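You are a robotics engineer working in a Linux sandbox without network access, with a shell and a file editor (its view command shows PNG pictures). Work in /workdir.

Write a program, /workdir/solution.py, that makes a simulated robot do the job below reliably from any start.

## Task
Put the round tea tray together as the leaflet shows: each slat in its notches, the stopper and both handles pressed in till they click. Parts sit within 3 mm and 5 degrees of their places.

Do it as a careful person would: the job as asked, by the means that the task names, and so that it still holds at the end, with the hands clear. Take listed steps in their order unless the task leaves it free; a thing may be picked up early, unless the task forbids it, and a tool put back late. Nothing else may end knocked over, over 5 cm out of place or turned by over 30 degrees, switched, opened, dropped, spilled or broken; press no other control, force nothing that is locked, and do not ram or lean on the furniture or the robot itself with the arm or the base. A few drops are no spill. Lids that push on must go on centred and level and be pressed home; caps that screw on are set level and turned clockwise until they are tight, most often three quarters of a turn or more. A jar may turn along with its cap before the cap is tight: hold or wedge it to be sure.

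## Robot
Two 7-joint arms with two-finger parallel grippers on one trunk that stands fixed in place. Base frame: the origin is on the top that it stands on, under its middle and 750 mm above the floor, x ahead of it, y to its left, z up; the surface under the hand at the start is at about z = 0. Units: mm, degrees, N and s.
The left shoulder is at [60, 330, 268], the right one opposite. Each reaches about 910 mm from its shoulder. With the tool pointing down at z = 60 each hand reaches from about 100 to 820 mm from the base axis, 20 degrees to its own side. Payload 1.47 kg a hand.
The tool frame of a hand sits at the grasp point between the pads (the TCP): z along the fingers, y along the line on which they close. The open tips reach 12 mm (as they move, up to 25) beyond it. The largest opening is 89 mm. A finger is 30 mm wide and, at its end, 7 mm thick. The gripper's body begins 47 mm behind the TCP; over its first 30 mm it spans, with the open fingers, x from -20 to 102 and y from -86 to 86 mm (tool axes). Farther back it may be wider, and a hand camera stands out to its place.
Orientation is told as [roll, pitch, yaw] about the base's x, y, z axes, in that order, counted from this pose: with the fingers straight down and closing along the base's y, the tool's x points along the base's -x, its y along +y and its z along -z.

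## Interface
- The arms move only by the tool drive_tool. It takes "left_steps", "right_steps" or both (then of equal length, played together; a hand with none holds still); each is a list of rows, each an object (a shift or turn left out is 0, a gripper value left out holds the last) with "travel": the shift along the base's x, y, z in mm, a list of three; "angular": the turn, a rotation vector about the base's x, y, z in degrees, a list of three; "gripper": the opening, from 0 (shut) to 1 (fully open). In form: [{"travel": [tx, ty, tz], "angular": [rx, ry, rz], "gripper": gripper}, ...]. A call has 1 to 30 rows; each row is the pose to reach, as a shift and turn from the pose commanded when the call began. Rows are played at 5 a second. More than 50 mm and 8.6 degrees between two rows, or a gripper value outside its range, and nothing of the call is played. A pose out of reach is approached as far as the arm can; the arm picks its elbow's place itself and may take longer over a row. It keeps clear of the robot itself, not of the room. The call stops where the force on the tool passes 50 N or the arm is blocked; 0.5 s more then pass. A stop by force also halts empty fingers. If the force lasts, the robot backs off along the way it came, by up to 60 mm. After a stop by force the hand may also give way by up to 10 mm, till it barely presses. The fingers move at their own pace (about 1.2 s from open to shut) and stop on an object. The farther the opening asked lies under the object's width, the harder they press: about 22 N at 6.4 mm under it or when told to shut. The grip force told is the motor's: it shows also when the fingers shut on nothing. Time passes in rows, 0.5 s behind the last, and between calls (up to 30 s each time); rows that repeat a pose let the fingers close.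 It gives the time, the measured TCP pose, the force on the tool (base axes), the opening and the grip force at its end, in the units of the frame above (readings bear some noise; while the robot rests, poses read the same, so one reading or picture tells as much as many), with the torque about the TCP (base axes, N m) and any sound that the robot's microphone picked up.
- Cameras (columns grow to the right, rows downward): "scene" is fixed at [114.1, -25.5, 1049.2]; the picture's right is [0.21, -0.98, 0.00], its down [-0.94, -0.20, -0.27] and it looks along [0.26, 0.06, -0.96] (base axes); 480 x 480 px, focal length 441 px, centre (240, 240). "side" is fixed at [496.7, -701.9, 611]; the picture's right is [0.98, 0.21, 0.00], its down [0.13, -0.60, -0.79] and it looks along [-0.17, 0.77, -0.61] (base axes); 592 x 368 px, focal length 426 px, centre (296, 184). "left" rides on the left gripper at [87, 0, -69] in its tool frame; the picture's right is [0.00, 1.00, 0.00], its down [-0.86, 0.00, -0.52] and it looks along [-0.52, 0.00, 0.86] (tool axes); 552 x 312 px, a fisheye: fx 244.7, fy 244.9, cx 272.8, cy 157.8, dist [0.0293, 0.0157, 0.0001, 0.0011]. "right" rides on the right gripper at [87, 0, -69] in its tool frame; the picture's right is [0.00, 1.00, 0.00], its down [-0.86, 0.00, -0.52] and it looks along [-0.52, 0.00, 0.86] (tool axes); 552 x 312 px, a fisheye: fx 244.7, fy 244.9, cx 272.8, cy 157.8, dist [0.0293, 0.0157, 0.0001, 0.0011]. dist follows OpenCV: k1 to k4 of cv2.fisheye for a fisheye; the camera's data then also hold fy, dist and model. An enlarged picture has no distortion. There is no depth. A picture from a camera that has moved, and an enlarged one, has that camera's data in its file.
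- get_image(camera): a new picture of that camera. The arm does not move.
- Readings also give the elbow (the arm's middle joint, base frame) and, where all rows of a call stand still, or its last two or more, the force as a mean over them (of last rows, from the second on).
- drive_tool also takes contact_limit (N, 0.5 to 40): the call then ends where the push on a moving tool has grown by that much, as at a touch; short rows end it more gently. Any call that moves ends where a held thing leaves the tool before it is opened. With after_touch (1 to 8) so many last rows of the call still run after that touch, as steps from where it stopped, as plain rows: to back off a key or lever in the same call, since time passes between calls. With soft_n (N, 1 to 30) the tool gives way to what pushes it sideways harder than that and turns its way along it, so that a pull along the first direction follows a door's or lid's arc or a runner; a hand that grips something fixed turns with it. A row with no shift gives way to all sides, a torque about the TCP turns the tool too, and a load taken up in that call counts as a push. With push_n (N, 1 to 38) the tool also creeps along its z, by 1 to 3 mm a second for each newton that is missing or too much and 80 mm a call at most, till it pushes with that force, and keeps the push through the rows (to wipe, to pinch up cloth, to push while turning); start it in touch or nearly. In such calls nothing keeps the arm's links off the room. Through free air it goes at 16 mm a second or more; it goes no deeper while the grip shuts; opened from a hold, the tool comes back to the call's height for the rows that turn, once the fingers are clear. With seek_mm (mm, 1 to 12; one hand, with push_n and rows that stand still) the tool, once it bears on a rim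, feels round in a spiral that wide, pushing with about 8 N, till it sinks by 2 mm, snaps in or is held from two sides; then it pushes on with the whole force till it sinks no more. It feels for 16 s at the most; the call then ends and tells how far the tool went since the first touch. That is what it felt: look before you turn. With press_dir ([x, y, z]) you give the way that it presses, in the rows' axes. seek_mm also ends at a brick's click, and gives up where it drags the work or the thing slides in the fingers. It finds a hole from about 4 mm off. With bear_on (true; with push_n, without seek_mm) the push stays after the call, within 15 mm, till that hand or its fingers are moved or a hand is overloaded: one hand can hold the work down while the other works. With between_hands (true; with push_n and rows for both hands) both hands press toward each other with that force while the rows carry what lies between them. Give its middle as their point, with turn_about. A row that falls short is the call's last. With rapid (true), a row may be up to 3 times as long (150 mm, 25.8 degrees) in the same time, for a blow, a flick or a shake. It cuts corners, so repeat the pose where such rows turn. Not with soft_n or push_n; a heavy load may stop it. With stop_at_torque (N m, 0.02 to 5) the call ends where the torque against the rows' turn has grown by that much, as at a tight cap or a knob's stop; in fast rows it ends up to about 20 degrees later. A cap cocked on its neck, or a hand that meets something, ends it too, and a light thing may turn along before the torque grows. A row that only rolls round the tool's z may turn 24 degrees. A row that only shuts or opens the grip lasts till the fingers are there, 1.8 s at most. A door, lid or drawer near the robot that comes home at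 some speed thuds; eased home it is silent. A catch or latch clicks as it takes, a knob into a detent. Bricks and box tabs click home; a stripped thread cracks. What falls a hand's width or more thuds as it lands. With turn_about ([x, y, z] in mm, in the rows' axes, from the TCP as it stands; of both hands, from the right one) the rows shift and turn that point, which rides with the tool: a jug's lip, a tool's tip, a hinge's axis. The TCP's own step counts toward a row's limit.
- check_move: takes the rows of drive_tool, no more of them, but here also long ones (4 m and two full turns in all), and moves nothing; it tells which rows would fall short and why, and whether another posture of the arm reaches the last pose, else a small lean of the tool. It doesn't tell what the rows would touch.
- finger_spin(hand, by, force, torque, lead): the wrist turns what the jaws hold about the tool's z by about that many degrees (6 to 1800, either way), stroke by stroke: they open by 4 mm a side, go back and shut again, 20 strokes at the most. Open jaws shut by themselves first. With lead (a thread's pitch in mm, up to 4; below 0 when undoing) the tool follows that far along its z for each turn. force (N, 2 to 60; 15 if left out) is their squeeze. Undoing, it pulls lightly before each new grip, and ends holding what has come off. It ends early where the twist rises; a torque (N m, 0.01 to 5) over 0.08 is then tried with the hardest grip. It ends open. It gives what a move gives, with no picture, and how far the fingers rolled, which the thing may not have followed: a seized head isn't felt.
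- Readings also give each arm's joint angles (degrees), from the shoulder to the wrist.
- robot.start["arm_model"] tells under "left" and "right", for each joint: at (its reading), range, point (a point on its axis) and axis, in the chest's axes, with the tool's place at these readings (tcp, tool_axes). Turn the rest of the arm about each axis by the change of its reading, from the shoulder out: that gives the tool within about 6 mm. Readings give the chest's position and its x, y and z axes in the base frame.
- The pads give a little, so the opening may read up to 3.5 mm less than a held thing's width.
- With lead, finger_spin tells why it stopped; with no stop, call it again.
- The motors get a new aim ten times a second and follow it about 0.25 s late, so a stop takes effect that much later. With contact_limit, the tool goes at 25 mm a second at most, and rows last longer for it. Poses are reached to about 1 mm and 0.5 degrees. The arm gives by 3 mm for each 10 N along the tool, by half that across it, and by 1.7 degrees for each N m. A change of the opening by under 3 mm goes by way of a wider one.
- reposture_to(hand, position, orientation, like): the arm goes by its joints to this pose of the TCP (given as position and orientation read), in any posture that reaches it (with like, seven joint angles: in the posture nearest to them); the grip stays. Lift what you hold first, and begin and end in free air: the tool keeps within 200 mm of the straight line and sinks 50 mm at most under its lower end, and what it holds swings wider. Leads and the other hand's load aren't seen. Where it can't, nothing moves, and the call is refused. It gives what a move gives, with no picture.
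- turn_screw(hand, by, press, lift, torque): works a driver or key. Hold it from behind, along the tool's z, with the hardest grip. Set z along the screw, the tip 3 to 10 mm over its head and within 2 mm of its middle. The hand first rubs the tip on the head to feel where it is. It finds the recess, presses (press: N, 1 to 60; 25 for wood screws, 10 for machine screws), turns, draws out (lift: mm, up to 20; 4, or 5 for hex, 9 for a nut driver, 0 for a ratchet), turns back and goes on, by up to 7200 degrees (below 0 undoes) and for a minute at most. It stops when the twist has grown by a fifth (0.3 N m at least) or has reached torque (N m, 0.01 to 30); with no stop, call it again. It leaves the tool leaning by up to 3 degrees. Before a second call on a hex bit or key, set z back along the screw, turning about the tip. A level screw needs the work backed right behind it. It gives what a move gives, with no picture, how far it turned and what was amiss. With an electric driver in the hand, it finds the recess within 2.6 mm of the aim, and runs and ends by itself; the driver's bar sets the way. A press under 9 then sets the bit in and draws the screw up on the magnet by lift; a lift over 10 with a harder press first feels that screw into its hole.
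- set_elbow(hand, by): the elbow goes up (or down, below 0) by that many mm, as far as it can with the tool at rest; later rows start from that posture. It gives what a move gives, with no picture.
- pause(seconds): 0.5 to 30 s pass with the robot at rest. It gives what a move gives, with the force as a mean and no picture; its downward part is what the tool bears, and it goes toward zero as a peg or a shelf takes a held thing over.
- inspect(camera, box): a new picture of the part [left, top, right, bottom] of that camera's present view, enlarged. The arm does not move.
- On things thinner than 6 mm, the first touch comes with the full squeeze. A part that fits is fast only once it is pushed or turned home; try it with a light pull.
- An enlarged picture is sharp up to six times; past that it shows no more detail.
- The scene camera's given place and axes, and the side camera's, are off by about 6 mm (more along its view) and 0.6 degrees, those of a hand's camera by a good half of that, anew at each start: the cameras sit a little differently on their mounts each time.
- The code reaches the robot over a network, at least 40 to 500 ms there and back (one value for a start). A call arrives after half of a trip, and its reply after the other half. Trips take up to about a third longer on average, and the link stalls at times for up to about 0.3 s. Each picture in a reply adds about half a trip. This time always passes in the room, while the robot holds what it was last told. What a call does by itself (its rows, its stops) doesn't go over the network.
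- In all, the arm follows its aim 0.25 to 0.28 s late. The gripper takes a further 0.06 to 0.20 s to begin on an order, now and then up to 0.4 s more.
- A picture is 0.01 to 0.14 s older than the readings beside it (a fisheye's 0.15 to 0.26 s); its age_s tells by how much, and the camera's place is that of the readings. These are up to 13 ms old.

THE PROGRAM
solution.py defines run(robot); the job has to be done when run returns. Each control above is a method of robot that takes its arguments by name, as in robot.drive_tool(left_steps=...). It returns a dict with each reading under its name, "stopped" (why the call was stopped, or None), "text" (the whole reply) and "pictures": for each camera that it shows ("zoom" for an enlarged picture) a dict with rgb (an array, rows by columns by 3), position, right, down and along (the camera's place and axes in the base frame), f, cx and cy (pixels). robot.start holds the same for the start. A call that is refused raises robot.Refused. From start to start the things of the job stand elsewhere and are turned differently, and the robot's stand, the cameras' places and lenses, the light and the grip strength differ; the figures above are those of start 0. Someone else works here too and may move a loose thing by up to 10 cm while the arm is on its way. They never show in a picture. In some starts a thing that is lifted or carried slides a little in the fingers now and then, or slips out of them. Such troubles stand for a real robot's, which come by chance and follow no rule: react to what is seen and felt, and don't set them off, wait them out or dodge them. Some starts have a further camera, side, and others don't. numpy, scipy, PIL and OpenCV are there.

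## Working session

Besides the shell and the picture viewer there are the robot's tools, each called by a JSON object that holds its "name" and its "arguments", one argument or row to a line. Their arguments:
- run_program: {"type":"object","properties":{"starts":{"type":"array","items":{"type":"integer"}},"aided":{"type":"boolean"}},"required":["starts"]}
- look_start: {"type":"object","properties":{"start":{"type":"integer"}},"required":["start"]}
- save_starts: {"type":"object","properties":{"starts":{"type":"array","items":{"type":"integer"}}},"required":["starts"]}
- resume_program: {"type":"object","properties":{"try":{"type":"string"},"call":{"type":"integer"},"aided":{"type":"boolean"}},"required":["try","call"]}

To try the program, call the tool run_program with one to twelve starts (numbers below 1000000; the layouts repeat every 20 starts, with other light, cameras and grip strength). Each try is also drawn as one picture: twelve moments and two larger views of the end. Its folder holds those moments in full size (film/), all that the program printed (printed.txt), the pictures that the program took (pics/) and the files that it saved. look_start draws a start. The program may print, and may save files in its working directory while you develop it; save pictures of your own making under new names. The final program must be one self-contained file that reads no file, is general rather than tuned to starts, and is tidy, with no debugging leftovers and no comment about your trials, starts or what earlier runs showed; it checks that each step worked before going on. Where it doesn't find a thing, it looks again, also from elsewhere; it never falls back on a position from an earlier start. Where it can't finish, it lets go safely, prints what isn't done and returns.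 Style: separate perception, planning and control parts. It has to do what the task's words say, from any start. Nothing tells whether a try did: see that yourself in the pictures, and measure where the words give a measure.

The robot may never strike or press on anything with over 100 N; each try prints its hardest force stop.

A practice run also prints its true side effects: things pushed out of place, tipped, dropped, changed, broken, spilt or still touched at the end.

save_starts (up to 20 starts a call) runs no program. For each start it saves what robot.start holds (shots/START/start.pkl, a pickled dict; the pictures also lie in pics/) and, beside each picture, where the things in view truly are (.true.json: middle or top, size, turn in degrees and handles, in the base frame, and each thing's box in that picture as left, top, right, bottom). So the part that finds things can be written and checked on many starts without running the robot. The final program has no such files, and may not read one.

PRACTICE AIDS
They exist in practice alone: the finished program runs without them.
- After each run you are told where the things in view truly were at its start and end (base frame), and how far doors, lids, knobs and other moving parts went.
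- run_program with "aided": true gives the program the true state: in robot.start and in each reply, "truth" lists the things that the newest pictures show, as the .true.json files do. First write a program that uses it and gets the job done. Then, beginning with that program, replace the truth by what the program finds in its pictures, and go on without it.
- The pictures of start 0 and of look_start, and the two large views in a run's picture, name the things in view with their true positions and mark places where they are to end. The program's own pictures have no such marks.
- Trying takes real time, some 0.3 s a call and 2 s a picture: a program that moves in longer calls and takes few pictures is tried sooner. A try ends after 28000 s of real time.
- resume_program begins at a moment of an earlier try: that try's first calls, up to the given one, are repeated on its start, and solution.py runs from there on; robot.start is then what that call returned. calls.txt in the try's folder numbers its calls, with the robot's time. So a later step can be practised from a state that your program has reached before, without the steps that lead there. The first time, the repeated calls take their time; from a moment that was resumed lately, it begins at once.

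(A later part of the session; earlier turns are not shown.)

```bash
cd /workdir; ls; ls src dev runs | head -100; wc -l src/*.py dev/*.py; cat build.sh
```

```text
__pycache__
build.sh
build_x.sh
dev
mont.py
pics
runs
shots
solution.py
src
start0
truths.py
dev:
a1.py
ba0.py
cal0.pkl
cal_0.pkl
cal_1.pkl
cal_10.pkl
cal_11.pkl
cal_12.pkl
cal_13.pkl
cal_14.pkl
cal_15.pkl
cal_16.pkl
cal_17.pkl
cal_18.pkl
cal_19.pkl
cal_2.pkl
cal_3.pkl
cal_4.pkl
cal_5.pkl
cal_6.pkl
cal_7.pkl
cal_8.pkl
cal_9.pkl
ds.py
env.py
gather.py
kin0.py
meas.py
ortho0.py
t_cal.py
t_fit.py
t_one.py
t_tall.py
t_tub.py
xlib.py

runs:
002_start0
003_start0
004_start0
005_start0
005_start20
005_start40
006_start0
006_start9
007_start1
007_start10
007_start11
007_start2
007_start3
007_start4
007_start5
007_start6
007_start7
007_start8
008_start12
008_start13
008_start14
008_start15
008_start16
008_start17
008_start18
008_start19

src:
00_head.py
10_geometry.py
20_shapes.py
30_perception.py
40_planning.py
50_control.py
   17 src/00_head.py
  129 src/10_geometry.py
  159 src/20_shapes.py
  323 src/30_perception.py
  241 src/40_planning.py
   97 src/50_control.py
   13 dev/a1.py
   67 dev/ba0.py
   17 dev/ds.py
   38 dev/env.py
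   77 dev/gather.py
   27 dev/kin0.py
   20 dev/meas.py
   15 dev/ortho0.py
   12 dev/t_cal.py
   24 dev/t_fit.py
   10 dev/t_one.py
   13 dev/t_tall.py
   15 dev/t_tub.py
   94 dev/xlib.py
 1408 total
#!/bin/bash
# usage: build.sh files... -> solution.py
cd /workdir; python - "$@" <<'P'
import sys
open('solution.py','w').write('\n\n'.join(open(f).read().rstrip('\n')+'\n' for f in sys.argv[1:]))
P
python -m py_compile solution.py && wc -l solution.py
```

```bash
cd /workdir; cat src/00_head.py src/10_geometry.py src/20_shapes.py
```

```text
"""Puts the round tea tray together in the leaflet's order.

The hand cameras survey the table, are calibrated on the tub and then measure
each part before it is gripped, in the fingers and after it is fitted. A part
that lies the wrong way up is passed from one hand to the other.

Sections: geometry, shapes, perception, planning, control, the job.
"""
import itertools
from dataclasses import dataclass, field
from functools import lru_cache, partial

import cv2
import numpy as np
from scipy import ndimage
from scipy.spatial import ConvexHull, cKDTree
from scipy.spatial.transform import Rotation
# ======================================================================
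# Geometry: poses are 4 x 4 matrices, lengths mm, angles degrees
# ======================================================================

X, Y, Z = np.eye(3)
TOOL_DOWN = np.diag([-1.0, 1.0, -1.0])


def unit(v):
    v = np.asarray(v, float)
    return v / np.maximum(np.linalg.norm(v, axis=-1, keepdims=True), 1e-9)


def rot(vector):
    """Rotation matrix of a rotation vector in degrees."""
    return Rotation.from_rotvec(np.asarray(vector, float), degrees=True).as_matrix()


def rotvec(matrix):
    return Rotation.from_matrix(matrix).as_rotvec(degrees=True)


def pose(position=(0, 0, 0), rotation=None):
    T = np.eye(4)
    T[:3, 3] = position
    if rotation is not None:
        T[:3, :3] = rotation
    return T


def spin(vector):
    return pose(rotation=rot(vector))


def inv(T):
    return pose(-T[:3, :3].T @ T[:3, 3], T[:3, :3].T)


def apply(T, points):
    return np.asarray(points, float) @ T[:3, :3].T + T[:3, 3]


def shifted(T, shift):
    return pose(shift) @ T


def nudged(T, step):
    """T moved in its own frame by three shifts and a rotation vector."""
    return T @ pose(step[:3], rot(step[3:]))


def blend(A, B, share):
    """The pose that share of the straight way from A to B."""
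    turn = rotvec(B[:3, :3] @ A[:3, :3].T)
    return pose(A[:3, 3] + share * (B[:3, 3] - A[:3, 3]), rot(share * turn) @ A[:3, :3])


def gap(A, B):
    """Distance and angle between two poses."""
    return np.linalg.norm(A[:3, 3] - B[:3, 3]), np.linalg.norm(rotvec(A[:3, :3].T @ B[:3, :3]))


def angle_between(a, b):
    return np.degrees(np.arccos(np.clip(unit(a) @ unit(b), -1, 1)))


def heading(v):
    return np.degrees(np.arctan2(v[1], v[0]))


def frame_from(x=None, y=None, z=None):
    """Rotation with two given axes; z, or else x, is kept exactly."""
    if z is not None:
        z = unit(z)
        y = unit(np.cross(z, x if x is not None else np.cross(y, z)))
        return np.column_stack([np.cross(y, z), y, z])
    x = unit(x)
    z = unit(np.cross(x, y))
    return np.column_stack([x, np.cross(z, x), z])


def tool_rotation(yaw, pitch=0.0):
    """Fingers down, turned by yaw; a positive pitch points the hand camera more steeply down."""
    return rot(yaw * Z) @ rot(pitch * Y) @ TOOL_DOWN


def ring(radius, z, count, centre=(0, 0)):
    t = np.linspace(0, 2 * np.pi, count, endpoint=False)
    return np.column_stack([centre[0] + radius * np.cos(t), centre[1] + radius * np.sin(t), np.full(count, float(z))])


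class Boxes:
    """Boxes along the axes of one frame, each given as (x0, x1, y0, y1, z0, z1)."""

    def __init__(self, limits, T=None):
        self.limits = np.asarray(limits, float).reshape(-1, 3, 2)
        self.low, self.high = self.limits.min(2), self.limits.max(2)
        self.T = np.eye(4) if T is None else T

    def at(self, T):
        return Boxes(self.limits, T)

    def distance(self, points):
        """Signed distance of each point from the nearest box."""
        p = apply(inv(self.T), points)[:, None]
        out = np.maximum(self.low - p, p - self.high)
        return (np.linalg.norm(np.maximum(out, 0), axis=2) + np.minimum(out.max(2), 0)).min(1)

    def hides(self, points, eye, margin=0.0):
        """Which points a box covers as seen from eye."""
        back = inv(self.T)
        origin = apply(back, eye)
        ray = (apply(back, points) - origin)[:, None] + 1e-9
        a, b = (self.low - margin - origin) / ray, (self.high + margin - origin) / ray
        enter, leave = np.minimum(a, b).max(2), np.maximum(a, b).min(2)
        return ((enter < leave) & (enter < 1) & (enter > 0)).any(1)

    def corners(self):
        pick = np.array(list(itertools.product((0, 1), repeat=3)), bool)
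        return apply(self.T, np.where(pick[None], self.high[:, None], self.low[:, None]))

    def surface(self, step):
        """Points on the boxes' faces."""
        clouds = []
        for low, high in zip(self.low, self.high):
            lines = [np.linspace(a, b, int(np.ceil((b - a) / step)) + 1) for a, b in zip(low, high)]
            p = np.stack(np.meshgrid(*lines, indexing="ij"), -1).reshape(-1, 3)
            clouds.append(p[((p == low) | (p == high)).any(1)])
        return apply(self.T, np.vstack(clouds))
# ======================================================================
# Shapes: the gripper, the tub and the parts, with the ways to hold them
# ======================================================================

FULL_OPENING = 89.0
HALF_FINGER = 15.5
CAMERA_MOUNT = pose((86.7, 0, -69.2), frame_from(x=Y, z=(-0.5177, 0, 0.8556)))


def tip_reach(opening):
    """How far the finger tips stand beyond the TCP."""
    return np.sqrt(55.0 ** 2 - (opening / 2 - 9) ** 2) - 30.2


def gripper_boxes(opening):
    """The gripper in its tool frame; the first four boxes are the fingers."""
    y, tip, x = opening / 2, tip_reach(opening), HALF_FINGER
    fingers = [(-x, x, s * y, s * (y + 7), tip - 40, tip) for s in (1, -1)]
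    fingers += [(-9, 9, s * (y + 7), s * (y + 13.5), tip - 40, tip - 10.5) for s in (1, -1)]
    linkage = [(-x, x, s * max(y - 8, 0), s * (y + 19), tip - 56, tip - 38) for s in (1, -1)]
    linkage += [(-x, x, -52 - 0.38 * opening, 52 + 0.38 * opening, -85, tip - 54)]
    body = [(-22, 30, -52, 52, -80, -46), (-38, 38, -52, 52, -175, -78), (-57, -33, -16, 16, -119, -80),
            (70, 110, -14, 14, -98, -62), (30, 85, -14, 14, -125, -80), (-38, 38, -38, 38, -250, -175)]
    return Boxes(fingers + linkage + body)


@lru_cache(maxsize=64)
def gripper_skin(opening):
    """Points on the gripper, dense on the fingers."""
    limits = gripper_boxes(opening).limits
    return np.vstack([Boxes(limits[:4]).surface(4), Boxes(limits[4:7]).surface(12), Boxes(limits[7:]).surface(22)])


def block(x0, x1, y0, y1, z0, z1):
    return np.array(list(itertools.product((x0, x1), (y0, y1), (z0, z1))), float)


def turned(*profile, x=0.0):
    """Corners of an upright round piece with the given (radius, height) rings."""
    return np.vstack([ring(radius, z, 24, (x, 0)) for radius, z in profile])


@dataclass
class Grip:
    T: np.ndarray       # the tool in the part's frame
    width: float
    cost: float
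    fits: bool          # the part can be fitted in this grip


def grips(point, approach, closing, width, cost=0.0, fits=False, leans=(0, 15, -15, 30, -30)):
    """Grips whose finger tips reach down to point, both ways round and leaning about the closing line."""
    found = []
    for sign, lean in itertools.product((1, -1), leans):
        upright = frame_from(y=sign * np.asarray(closing), z=approach)
        R = upright @ rot(lean * Y)
        low_corner = -np.sign(lean) * HALF_FINGER * R[:, 0]
        aside = low_corner @ upright[:, 0] * (1 - 0.8 * min(abs(lean) / 30, 1))
        tips = np.asarray(point, float) - low_corner + aside * upright[:, 0]
        found.append(Grip(pose(tips - tip_reach(width) * R[:, 2], R), width, cost + (lean / 20) ** 2, fits))
    return found


class Shape:
    """A part as convex pieces about its middle: x along it, z up when it is fitted."""

    def __init__(self, name, kind, pieces, symmetries, holds):
        self.name, self.kind, self.pieces, self.symmetries = name, kind, pieces, symmetries
        self.corners = np.vstack(pieces)
        self.size = np.ptp(self.corners, axis=0)
        self.grips = sorted(holds, key=lambda grip: grip.cost)
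        self.skin = np.vstack([self._skin(piece) for piece in pieces])
        self.outline = self.skin[np.unique(np.floor(self.skin / 5), axis=0, return_index=True)[1]]

    @staticmethod
    def _skin(piece):
        lines = [np.linspace(a, b, int((b - a) / 1.2) + 2) for a, b in zip(piece.min(0), piece.max(0))]
        grid = np.stack(np.meshgrid(*lines), -1).reshape(-1, 3)
        faces = ConvexHull(piece).equations
        outside = (grid @ faces[:, :3].T + faces[:, 3]).max(1)
        return grid[(outside < 0.1) & (outside > -1.2)]

    def error(self, A, B):
        """Distance and angle between two poses of the part, allowing for its symmetry."""
        if self.kind == "stopper":
            return gap(A, B)[0], angle_between(A[:3, 2], B[:3, 2])
        return min((gap(A @ S, B) for S in self.symmetries), key=lambda pair: pair[1])


HALF_TURN = [pose(), spin(180 * Z)]
NOTCH_PITCH = 23.0


def slat(name, length):
    profile = (5.8, -7), (6.5, -6.3), (6.5, 6.3), (5.8, 7)
    pieces = [np.vstack([turned(*profile, x=s * (length / 2 - 6.5)) for s in (1, -1)])]
    holds = []
    for x, s in itertools.product((0, 15, -15, 32, -32, 50, -50), (1, -1)):
        if abs(x) < length / 2 - 5:
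            holds += grips((x, 0, -0.5 * s), -s * Z, Y, 13, (x / 20) ** 2, fits=True)
            holds += grips((x, -1.5 * s, 0), -s * Y, Z, 14, (x / 40) ** 2)
    return Shape(name, "slat", pieces, HALF_TURN + [spin(180 * X), spin(180 * Y)], holds)


def bearer():
    pieces = [block(-79, 79, -4, 4, -12, 6)]
    for middle in NOTCH_PITCH * np.arange(-3.5, 4):
        a, b = np.clip([middle - 4.6, middle + 4.6], -79, 79)
        top = np.where(np.abs([a, b]) < 79, [a + 1.5, b - 1.5], [a, b])
        pieces.append(np.vstack([block(a, b, -4, 4, 5, 10.5), block(*top, -4, 4, 11, 12)]))
    holds = []
    for x in (0, 15, -15, 28, -28):
        holds += grips((x, 0, -2), -Z, Y, 8, (x / 20) ** 2, fits=True)
    for x, s in itertools.product((23, -23, 46, -46, 68, -68), (1, -1)):
        holds += grips((x, -2 * s, 0), -s * Y, Z, 24, (x / 50) ** 2, leans=(0, 10, -10))
        holds += grips((x, 0, 2 * s), s * Z, Y, 8, 1 + (x / 50) ** 2)
    return Shape("bearer", "bearer", pieces, HALF_TURN, holds)


def handle():
    def section(s, angle):
        out = np.array([s * np.cos(np.radians(angle)), 0, np.sin(np.radians(angle))])
        return np.array([s * 11, 0, 7.5]) + 10 * out + ring(4, 0, 16)[:, :2] @ np.array([out, Y])

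    pieces = [np.vstack([section(1, 90), section(-1, 90)])]
    for s in (1, -1):
        pieces += [np.vstack([section(s, a), section(s, a + 22.5)]) for a in np.arange(0, 90, 22.5)]
        pieces += [turned((r, z0), (r, z1), x=21 * s) for r, z0, z1 in ((4, -12, 7.5), (5.5, -14.5, -11.5), (3, -21.5, -14))]
    holds = []
    for s in (1, -1):
        holds += grips((8 * s, 0, 0), -Z, Y, 8, fits=True, leans=(0, 15, -15, 30, -30, 45, -45))
        holds += grips((14 * s, 0, 3), -Z, Y, 8, 1, fits=True)
        holds += grips((0, -3 * s, 5), -s * Y, X, 50, 1, leans=(0, 10, -10))
        holds += grips((0, -3 * s, -14), -s * Y, X, 53, 2, leans=(0, 10, -10))
        for x in (21, -21):
            holds += grips((x, -3 * s, 5), -s * Y, X, 8, 2, leans=(0, 10, -10))
    holds += grips((0, 0, -6), -Z, X, 50, 3, fits=True, leans=(0, 15, -15, 30, -30, 45, -45))
    return Shape("handle", "handle", pieces, HALF_TURN, holds)


def stopper():
    pieces = [turned((5, -11), (5, -4)), turned((9.5, -5), (9.5, -2)), turned((7, -3), (7, 9.5), (5.8, 11))]
    turns = [spin(angle * Z) for angle in range(0, 360, 30)]
    holds = grips((0, 0, -0.5), -Z, Y, 14, fits=True, leans=(0, 15, 30, 45))
    holds += grips((0, 0, 3.5), -Z, Y, 14, 1, fits=True, leans=(0, 20))
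    holds += grips((0, 0, -1), Z, Y, 19, leans=(0, 20))
    holds += grips((0, 0, -6), Z, Y, 10, 1, leans=(0,))
    holds += grips((-5, 0, -15), -X, Y, 19, leans=(0,))
    holds = [Grip(S @ grip.T, grip.width, grip.cost, grip.fits) for grip in holds for S in turns]
    return Shape("stopper", "stopper", pieces, turns, holds)


STOPPER, BEARER, HANDLE = stopper(), bearer(), handle()
SLATS = [slat("longest dark slat", 168), slat("long pale slat", 161), slat("short dark slat", 138),
         slat("short pale slat", 84)]

# The tub's frame: x along the bearers, y from ear to ear, z up from the table.
TUB_RADIUS, TUB_HEIGHT, TUB_FLOOR, EAR_TOP = 95.0, 42.0, 8.8, 41.2
BEARER_Y, HOLE_X, HOLE_Y = 26.0, 21.0, 106.1
```

```bash
cd /workdir; cat src/30_perception.py
```

```text
# ======================================================================
# Perception: pictures, tall things, the tub and the parts
# ======================================================================

def tint(red=0.0, yellow=0.0, light=0.0):
    """Weights on log R, G, B that measure red over green, green over blue, and brightness."""
    return np.array([red, yellow - red, -yellow], np.float32) + np.float32(light / 3)


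LIGHT = tint(light=1)
SAT=0.3; ENDW=4; CONTRAST=0.12


class View:
    """An enlarged picture of a hand camera, with the grippers that may cover things in it."""

    def __init__(self, picture, T, hand, shields):
        self.mounted, self.hand, self.shields = T, hand, shields
        self.f, self.centre = picture["f"], np.array([picture["cx"], picture["cy"]]) - 0.5
        self.log = np.log(cv2.GaussianBlur(picture["rgb"].astype(np.float32), (0, 0), 0.7) + 6)
        self.size = np.array(self.log.shape[1::-1])

    @property
    def T(self):
        return nudged(self.mounted, self.hand.camera_error)

    def project(self, points, T=None):
        """Pixels of the points, and the mm that a pixel spans there."""
        seen = apply(inv(self.T if T is None else T), points)
        scale = np.maximum(seen[..., 2], 1) / self.f
        return self.centre + seen[..., :2] / scale[..., None], scale

    def rays(self, pixels):
        return np.concatenate([(pixels - self.centre) / self.f, np.ones_like(pixels[..., :1])], -1) @ self.T[:3, :3].T

    def sample(self, pixels, image=None):
        pixels = pixels.astype(np.float32)
        return cv2.remap(self.log if image is None else image, pixels[..., 0], pixels[..., 1], cv2.INTER_LINEAR,
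                         borderMode=cv2.BORDER_REPLICATE)

    def open_mask(self):
        """The pixels that no gripper covers."""
        mask = np.ones(self.size[::-1], np.uint8)
        for shield in self.shields:
            for corners in shield.corners():
                cut = np.linspace(corners[:, None], corners[None], 9).reshape(-1, 3)
                pixels, scale = self.project(cut)
                pixels = pixels[scale * self.f > 20]
                if len(pixels) > 2:
                    cv2.fillConvexPoly(mask, cv2.convexHull(pixels.astype(np.int32)), 0)
        mask[[0, -1]] = mask[:, [0, -1]] = 0
        return cv2.erode(mask, np.ones((15, 15), np.uint8))

    def shows(self, points, pixels):
        shown = ((pixels > 4) & (pixels < self.size - 5)).all(1)
        for shield in self.shields:
            shown &= ~shield.hides(points, self.T[:3, 3], 0.3)
        return shown


class Plan:
    """A level grid over the table, on which pictures are laid."""

    def __init__(self, views, height, cell=2.0):
        feet = np.array([view.T[:2, 3] for view in views])
        self.corner, self.cell = np.maximum(feet.min(0) - 380, (60, -700)), cell
        counts = (np.minimum(feet.max(0) + 300, (720, 700)) - self.corner) / cell
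        self.points = self.place(np.moveaxis(np.indices(counts.astype(int)), 0, -1), height)
        self.layers = []
        for view in views:
            pixels = view.project(self.points)[0]
            self.layers.append((view.sample(pixels), view.sample(pixels, view.open_mask()) > 0))

    def place(self, cells, height):
        cells = np.asarray(cells, float)
        return np.concatenate([self.corner + self.cell * cells, np.full_like(cells[..., :1], height)], -1)

    def cells(self, points):
        return (points[..., :2] - self.corner) / self.cell

    def fuse(self, measure):
        """Mean of a measure over the pictures, where the better lit ones count more."""
        total = weight = 1e-6
        for log, seen in self.layers:
            if seen.any():
                light = log @ LIGHT
                share = seen * np.exp(2 * cv2.blur(light - np.median(light[seen]), (9, 9)))
                total, weight = total + share * measure(log, seen), weight + share
        return (total / weight).astype(np.float32)


def tall_points(views, floor=48.0):
    """Points on things taller than the parts, by a plane sweep through nearby pictures."""
    def texture(view):
        small = cv2.resize(view.log, None, fx=0.5, fy=0.5, interpolation=cv2.INTER_AREA)
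        detail = small - cv2.GaussianBlur(small, (0, 0), 2.5)
        return np.dstack([detail @ LIGHT, view.open_mask()[::2, ::2]])

    main, eye = views[0], views[0].T[:3, 3]
    (own, seen), others = np.moveaxis(texture(main), 2, 0), [(view, texture(view)) for view in views[1:]]
    rays = main.rays(2 * np.moveaxis(np.indices(own.shape)[::-1], 0, -1) + 0.5)
    heights = eye[2] - 1 / np.linspace(1 / (eye[2] + 150), 1 / (eye[2] - 310), 90)
    frame = np.array([(0, 0), (0, 99), (99, 99), (99, 0)])
    energy, costs = cv2.blur(own * own, (7, 7)), []
    for height in heights:
        corners = rays[frame[:, 1], frame[:, 0]]
        corners = eye + corners * (height - eye[2]) / corners[:, 2:]
        worst = 0
        for view, image in others:
            warp = cv2.getPerspectiveTransform(np.float32(view.project(corners)[0] - 0.5) / 2, np.float32(frame))
            theirs, covered = np.moveaxis(cv2.warpPerspective(image, warp, own.shape[::-1]), 2, 0)
            cost = cv2.blur((own - theirs) ** 2, (7, 7)) / (energy + cv2.blur(theirs * theirs, (7, 7)) + 1e-4)
            worst = np.maximum(worst, np.where(covered > 0.99, cost, -1 if height < floor and height > -10 else 1))
        costs.append(worst)
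    costs = np.array(costs, np.float32)
    best, least = costs.argmin(0), costs.min(0)
    rival = np.where(np.abs(np.arange(len(heights))[:, None, None] - best) > 3, costs, 1).min(0)
    low = costs[heights < floor - 12].min(0)
    sure = (seen > 0) & (energy > 3e-4) & (least < 0.2) & (least < 0.7 * rival) & (least < 0.5 * low)
    sure &= (heights[best] > floor) & (best < len(heights) - 1)
    points = eye + rays[sure] * ((heights[best[sure]] - eye[2]) / rays[sure][:, 2])[:, None]
    return points[cKDTree(points).query_ball_point(points, 12, return_length=True) >= 25] if sure.any() else points


@dataclass
class Fit:
    T: np.ndarray
    support: float      # share of the model's edges that the pictures bear out
    length: float       # mm of edge seen in a picture, on average
    shape: Shape = None
    mount: np.ndarray = None

    @property
    def merit(self):
        return (self.support - 0.3) * self.length


def common_move(steps, pixels, normals):
    """Index along each normal under the shift, swell and turn of the whole outline that meets most edges."""
    count = steps.shape[1] // 2
    spokes = pixels - pixels.mean(0)
    spokes /= np.linalg.norm(spokes, axis=1).max()
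    effects = np.column_stack([normals, (spokes * normals).sum(1), (spokes[:, ::-1] * (1, -1) * normals).sum(1)])
    shifts, changes = np.linspace(-0.85, 0.85, 13), np.linspace(-0.4, 0.4, 5)
    moves = np.stack(np.meshgrid(shifts, shifts, changes, changes), -1).reshape(-1, 4)
    some = np.arange(0, len(steps), len(steps) // 150 + 1)
    index = np.clip(np.rint(count * (1 + moves @ effects[some].T)).astype(int), 0, 2 * count)
    gain = np.minimum(steps, 0.2)[some, index].mean(1) * (1 - 0.08 * (moves ** 2).sum(1))
    return count * (1 + effects @ moves[gain.argmax()])


def find_steps(view, pixels, normals, weights, reach, together):
    """Offset in pixels and strength of the best edge along each normal.

    With LIGHT any step in brightness counts, else a fall of the tint outward."""
    stride = max(reach / 10, 0.7)
    count, width = int(np.ceil(reach / stride)), 2 if weights is LIGHT else 3
    offsets = stride * np.arange(-count - width - 1, count + width + 2)
    lines = pixels[:, None] + offsets[:, None] * normals[:, None]
    aside = 1.5 * normals[:, None, ::-1] * (1, -1)
    profile = sum(view.sample(lines + k * aside) for k in (-1, 0, 1)) @ weights / 3
    if weights is not LIGHT and SAT:
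        behind = np.median(profile[:, -count // 2 - width:], axis=1, keepdims=True)
        profile = SAT * np.tanh(np.maximum(profile - behind, -0.05) / SAT)
    steps = ndimage.correlate1d(profile, np.r_[np.ones(width), 0, -np.ones(width)] / width)[:, width:-width]
    steps = np.abs(steps) if weights is LIGHT else steps
    inner, index = steps[:, 1:-1], np.arange(2 * count + 1)
    if together:
        near = np.exp(-((index - common_move(inner, pixels, normals)[:, None]) / 2) ** 2)
    else:
        near = 1 - 0.4 * (index / count - 1) ** 2
    peaks = (inner >= steps[:, :-2]) & (inner >= steps[:, 2:])
    best, rows = (inner * peaks * near).argmax(1), np.arange(len(steps))
    before, peak, after = (steps[rows, best + k] for k in range(3))
    between = np.clip((before - after) / np.minimum(2 * (before - 2 * peak + after), -1e-6), -0.5, 0.5)
    return stride * (best - count + between), np.maximum(peak, 0) * peaks[rows, best]


def fit_edges(edges, T, views, weights, reaches, freedom, axes=None, calibrate=False):
    """Moves a model from pose T until its edges lie on those in the pictures.

    edges(T, view, camera) gives the edge points, their pixels, outward normals and spacing.
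    reaches are the search distances of the rounds, and freedom is how far the model may shift
    and turn along axes. With calibrate, the error of the camera's mount is fitted as well."""
    axes = np.eye(3) if axes is None else axes
    mount = (4, 4, 4, 0.5, 0.5, 0.5)
    spread = np.r_[freedom, 0.3, np.full(3 * len(views), 0.3), mount if calibrate else []]
    state, fit = np.zeros(len(spread)), Fit(T, 0.0, 0.0)
    contrast = 0.08 if weights is LIGHT else CONTRAST
    for reach in reaches:
        blocks = []
        for index, view in enumerate(views):
            jitter = slice(7 + 3 * index, 10 + 3 * index)
            camera = shifted(nudged(view.T, state[-6:]) if calibrate else view.T, state[jitter])
            points, pixels, normals, spacing = edges(T, view, camera)
            if len(points) < 8:
                continue
            scale = view.project(points, camera)[1]
            offsets, strength = find_steps(view, pixels, normals, weights, max(reach / scale.mean(), 2.5), reach > 6)
            slope = -((pixels - view.centre) * normals).sum(1) / view.f
            across = np.column_stack([normals, slope]) @ camera[:3, :3].T
            J = np.zeros((len(points), len(state)))
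            J[:, :6] = np.hstack([across @ axes, np.radians(np.cross(points - T[:3, 3], across)) @ axes])
            J[:, 6], J[:, jitter] = scale * (weights is not LIGHT), -across
            if calibrate:
                lever = np.radians(np.cross(points - camera[:3, 3], across))
                J[:, -6:] = -np.hstack([across @ camera[:3, :3], lever @ camera[:3, :3]])
            blocks.append((J, offsets * scale - J[:, 6] * state[6], np.minimum(strength / contrast, 1),
                           np.maximum(0.8 * scale, 0.3), np.broadcast_to(spacing, len(points))))
        if not blocks:
            return Fit(T, 0.0, 0.0)
        J, miss, trust, blur, spacing = map(np.concatenate, zip(*blocks))
        step = np.zeros(len(state))
        for loose in (0.8, 0.4, 0.2, 0.12):
            width = np.maximum(loose * reach, blur)
            weight = trust ** 2 * spacing / spacing.mean() / (1 + ((miss - J @ step) / width) ** 2) ** 2 / (3 * blur ** 2)
            step = np.linalg.solve((J.T * weight) @ J + np.diag(spread ** -2), J.T @ (weight * miss) - state / spread ** 2)
        state += step
        T = pose(T[:3, 3] + axes @ step[:3], rot(axes @ step[3:6]) @ T[:3, :3])
        borne = trust * np.exp(-0.5 * ((miss - J @ step) / blur) ** 2)
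        fit = Fit(T, np.average(borne, weights=spacing), spacing.sum() / len(views), mount=state[-6:])
    return fit


@lru_cache(maxsize=1)
def tub_lines():
    """The tub's sharp edges as points with their directions."""
    lines = [(ring(radius, z, count, centre), np.cross(Z, ring(1, 0, count))) for radius, z, count, centre in
             [(88.05, 41.6, 70, (0, 0)), (86.4, TUB_FLOOR, 70, (0, 0)), (5.0, TUB_FLOOR, 16, (0, 0))]
             + [(3.4, EAR_TOP, 14, (a * HOLE_X, b * HOLE_Y)) for a in (1, -1) for b in (1, -1)]]
    for s in (1, -1):
        for a, b, count in (((-30, 115.1), (30, 115.1), 24), ((31.9, 96), (31.9, 113), 12), ((-31.9, 96), (-31.9, 113), 12)):
            a, b = np.r_[s * np.array(a), EAR_TOP], np.r_[s * np.array(b), EAR_TOP]
            lines.append((np.linspace(a, b, count), np.tile(unit(b - a), (count, 1))))
    return tuple(map(np.vstack, zip(*lines)))


def tub_edges(T, view, camera, covers=()):
    points, along = tub_lines()
    eye = apply(inv(T), camera[:3, 3])
    at_rim = points + (eye - points) * ((TUB_HEIGHT - points[:, 2]) / (eye[2] - points[:, 2]))[:, None]
    sunk, rim = points[:, 2] < EAR_TOP, points[:, 2] > EAR_TOP
    shown = ~(sunk & (np.hypot(at_rim[:, 0], at_rim[:, 1]) > 85.5))
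    shown &= ~(rim & (((eye - points) * unit(points * (1, 1, 0))).sum(1) > -17))
    points, along = apply(T, points), along @ T[:3, :3].T
    pixels = view.project(points, camera)[0]
    shown &= view.shows(points, pixels)
    for cover in covers:
        shown &= ~cover.hides(points, camera[:3, 3], 1.5)
    normals = unit(view.project(points + 0.1 * along, camera)[0] - pixels)[:, ::-1] * (1, -1)
    return points[shown], pixels[shown], normals[shown], 3.0


def measure_tub(T, views, covers=(), rough=False, calibrate=False):
    reaches = ((14, 10, 7, 4, 3) if rough else ()) + (2.5, 2, 1.5, 1, 1)
    return fit_edges(partial(tub_edges, covers=covers), T, views, LIGHT, reaches, (20, 20, 0.2, 0.03, 0.03, 10),
                     calibrate=calibrate)


def spot_tub(views):
    """The tub's rough pose, from its green colour, or None."""
    def green(log, seen):
        lit = seen & (log @ LIGHT > np.median((log @ LIGHT)[seen]) - 0.3)
        red, yellow = (v - np.median(v[lit]) for v in (log @ tint(red=1), log @ tint(yellow=1)))
        return (red < -0.06) & (yellow > -0.13)

    plan = Plan(views, TUB_HEIGHT - 4)
    mask = plan.fuse(green)
    x, y = np.indices((121, 121)) * plan.cell - 60 * plan.cell
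    radius = np.hypot(x, y)
    disc, around = radius < TUB_RADIUS, (radius > TUB_RADIUS) & (radius < 118)
    match = cv2.filter2D(mask, -1, np.float32(disc / disc.sum() - around / around.sum()), borderType=cv2.BORDER_CONSTANT)
    if match.max() < 0.3:
        return None
    centre = plan.place(np.unravel_index(match.argmax(), match.shape), 0)
    ear = np.array([(x, s * y, 0) for x in range(-30, 31, 4) for y in (100, 104, 108, 112) for s in (1, -1)])
    options = [pose(centre, rot(angle * Z)) for angle in range(-90, 90)]
    return max(options, key=lambda T: ndimage.map_coordinates(mask, plan.cells(apply(T, ear)).T, order=1).sum())


PALE, DARK, BRASS, RED = tint(0.3, 0.8, 0.18), tint(1, -0.2, 0.06), tint(0, 0.7, 0.12), tint(0.6, -0.2, 0)


def tint_of(shape):
    return {"stopper": RED, "handle": BRASS}.get(shape.kind, DARK if "dark" in shape.name else PALE)


def silhouette(T, view, camera, shape, covers=()):
    """Points along the outline of a part, as a camera sees it."""
    corners = apply(T, shape.corners)
    flat, scale = view.project(corners, camera)
    flat = np.clip(flat, -3000, 3000).astype(np.float32)
    firsts = np.cumsum([0] + [len(piece) for piece in shape.pieces])
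    hulls = [a + cv2.convexHull(flat[a:b], returnPoints=False)[:, 0] for a, b in zip(firsts, firsts[1:])]
    a, b = np.concatenate(hulls), np.concatenate([np.roll(hull, -1) for hull in hulls])
    lengths = np.linalg.norm(flat[b] - flat[a], axis=1) * (scale[a] + scale[b]) / 2
    ends = np.cumsum(lengths)
    spacing = max(2 * scale.mean(), shape.size.max() / 120, 0.6)
    along = np.arange(spacing / 2, ends[-1], spacing)
    edge = np.searchsorted(ends, along)
    a, b = a[edge], b[edge]
    points = corners[b] + ((ends[edge] - along) / lengths[edge])[:, None] * (corners[a] - corners[b])
    pixels = view.project(points, camera)[0]
    normals = unit(flat[b] - flat[a])[:, ::-1] * (1, -1)
    shown = view.shows(points, pixels)
    if len(hulls) > 1:
        body = np.zeros(view.size[::-1], np.uint8)
        for hull in hulls:
            cv2.fillConvexPoly(body, np.rint(flat[hull] * 8).astype(np.int32), 255, shift=3)
        shown &= view.sample((pixels + 2.2 * normals)[None], body)[0] < 100
    for cover in covers:
        shown[shown] = ~cover.hides(points[shown], camera[:3, 3], 0.3)
    at_end = np.abs((points[shown] - T[:3, 3]) @ T[:3, 0]) > max(shape.size[0] / 2 - 9, 30)
    return points[shown], pixels[shown], normals[shown], spacing * (1 + ENDW * at_end)


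def fit_part(shape, T, views, reaches, freedom=None, axes=None, covers=()):
    """Fits a part's outline; by default it may shift freely and turn as far as its form lets that be seen."""
    if freedom is None:
        freedom, axes = (20, 20, 20, *{"slat": (1.5, 15, 15), "bearer": (8, 10, 10)}.get(shape.kind, (20, 20, 20))), T[:3, :3]
    fit = fit_edges(partial(silhouette, shape=shape, covers=covers), T, views, tint_of(shape), reaches, freedom, axes)
    fit.shape = shape
    return fit
```

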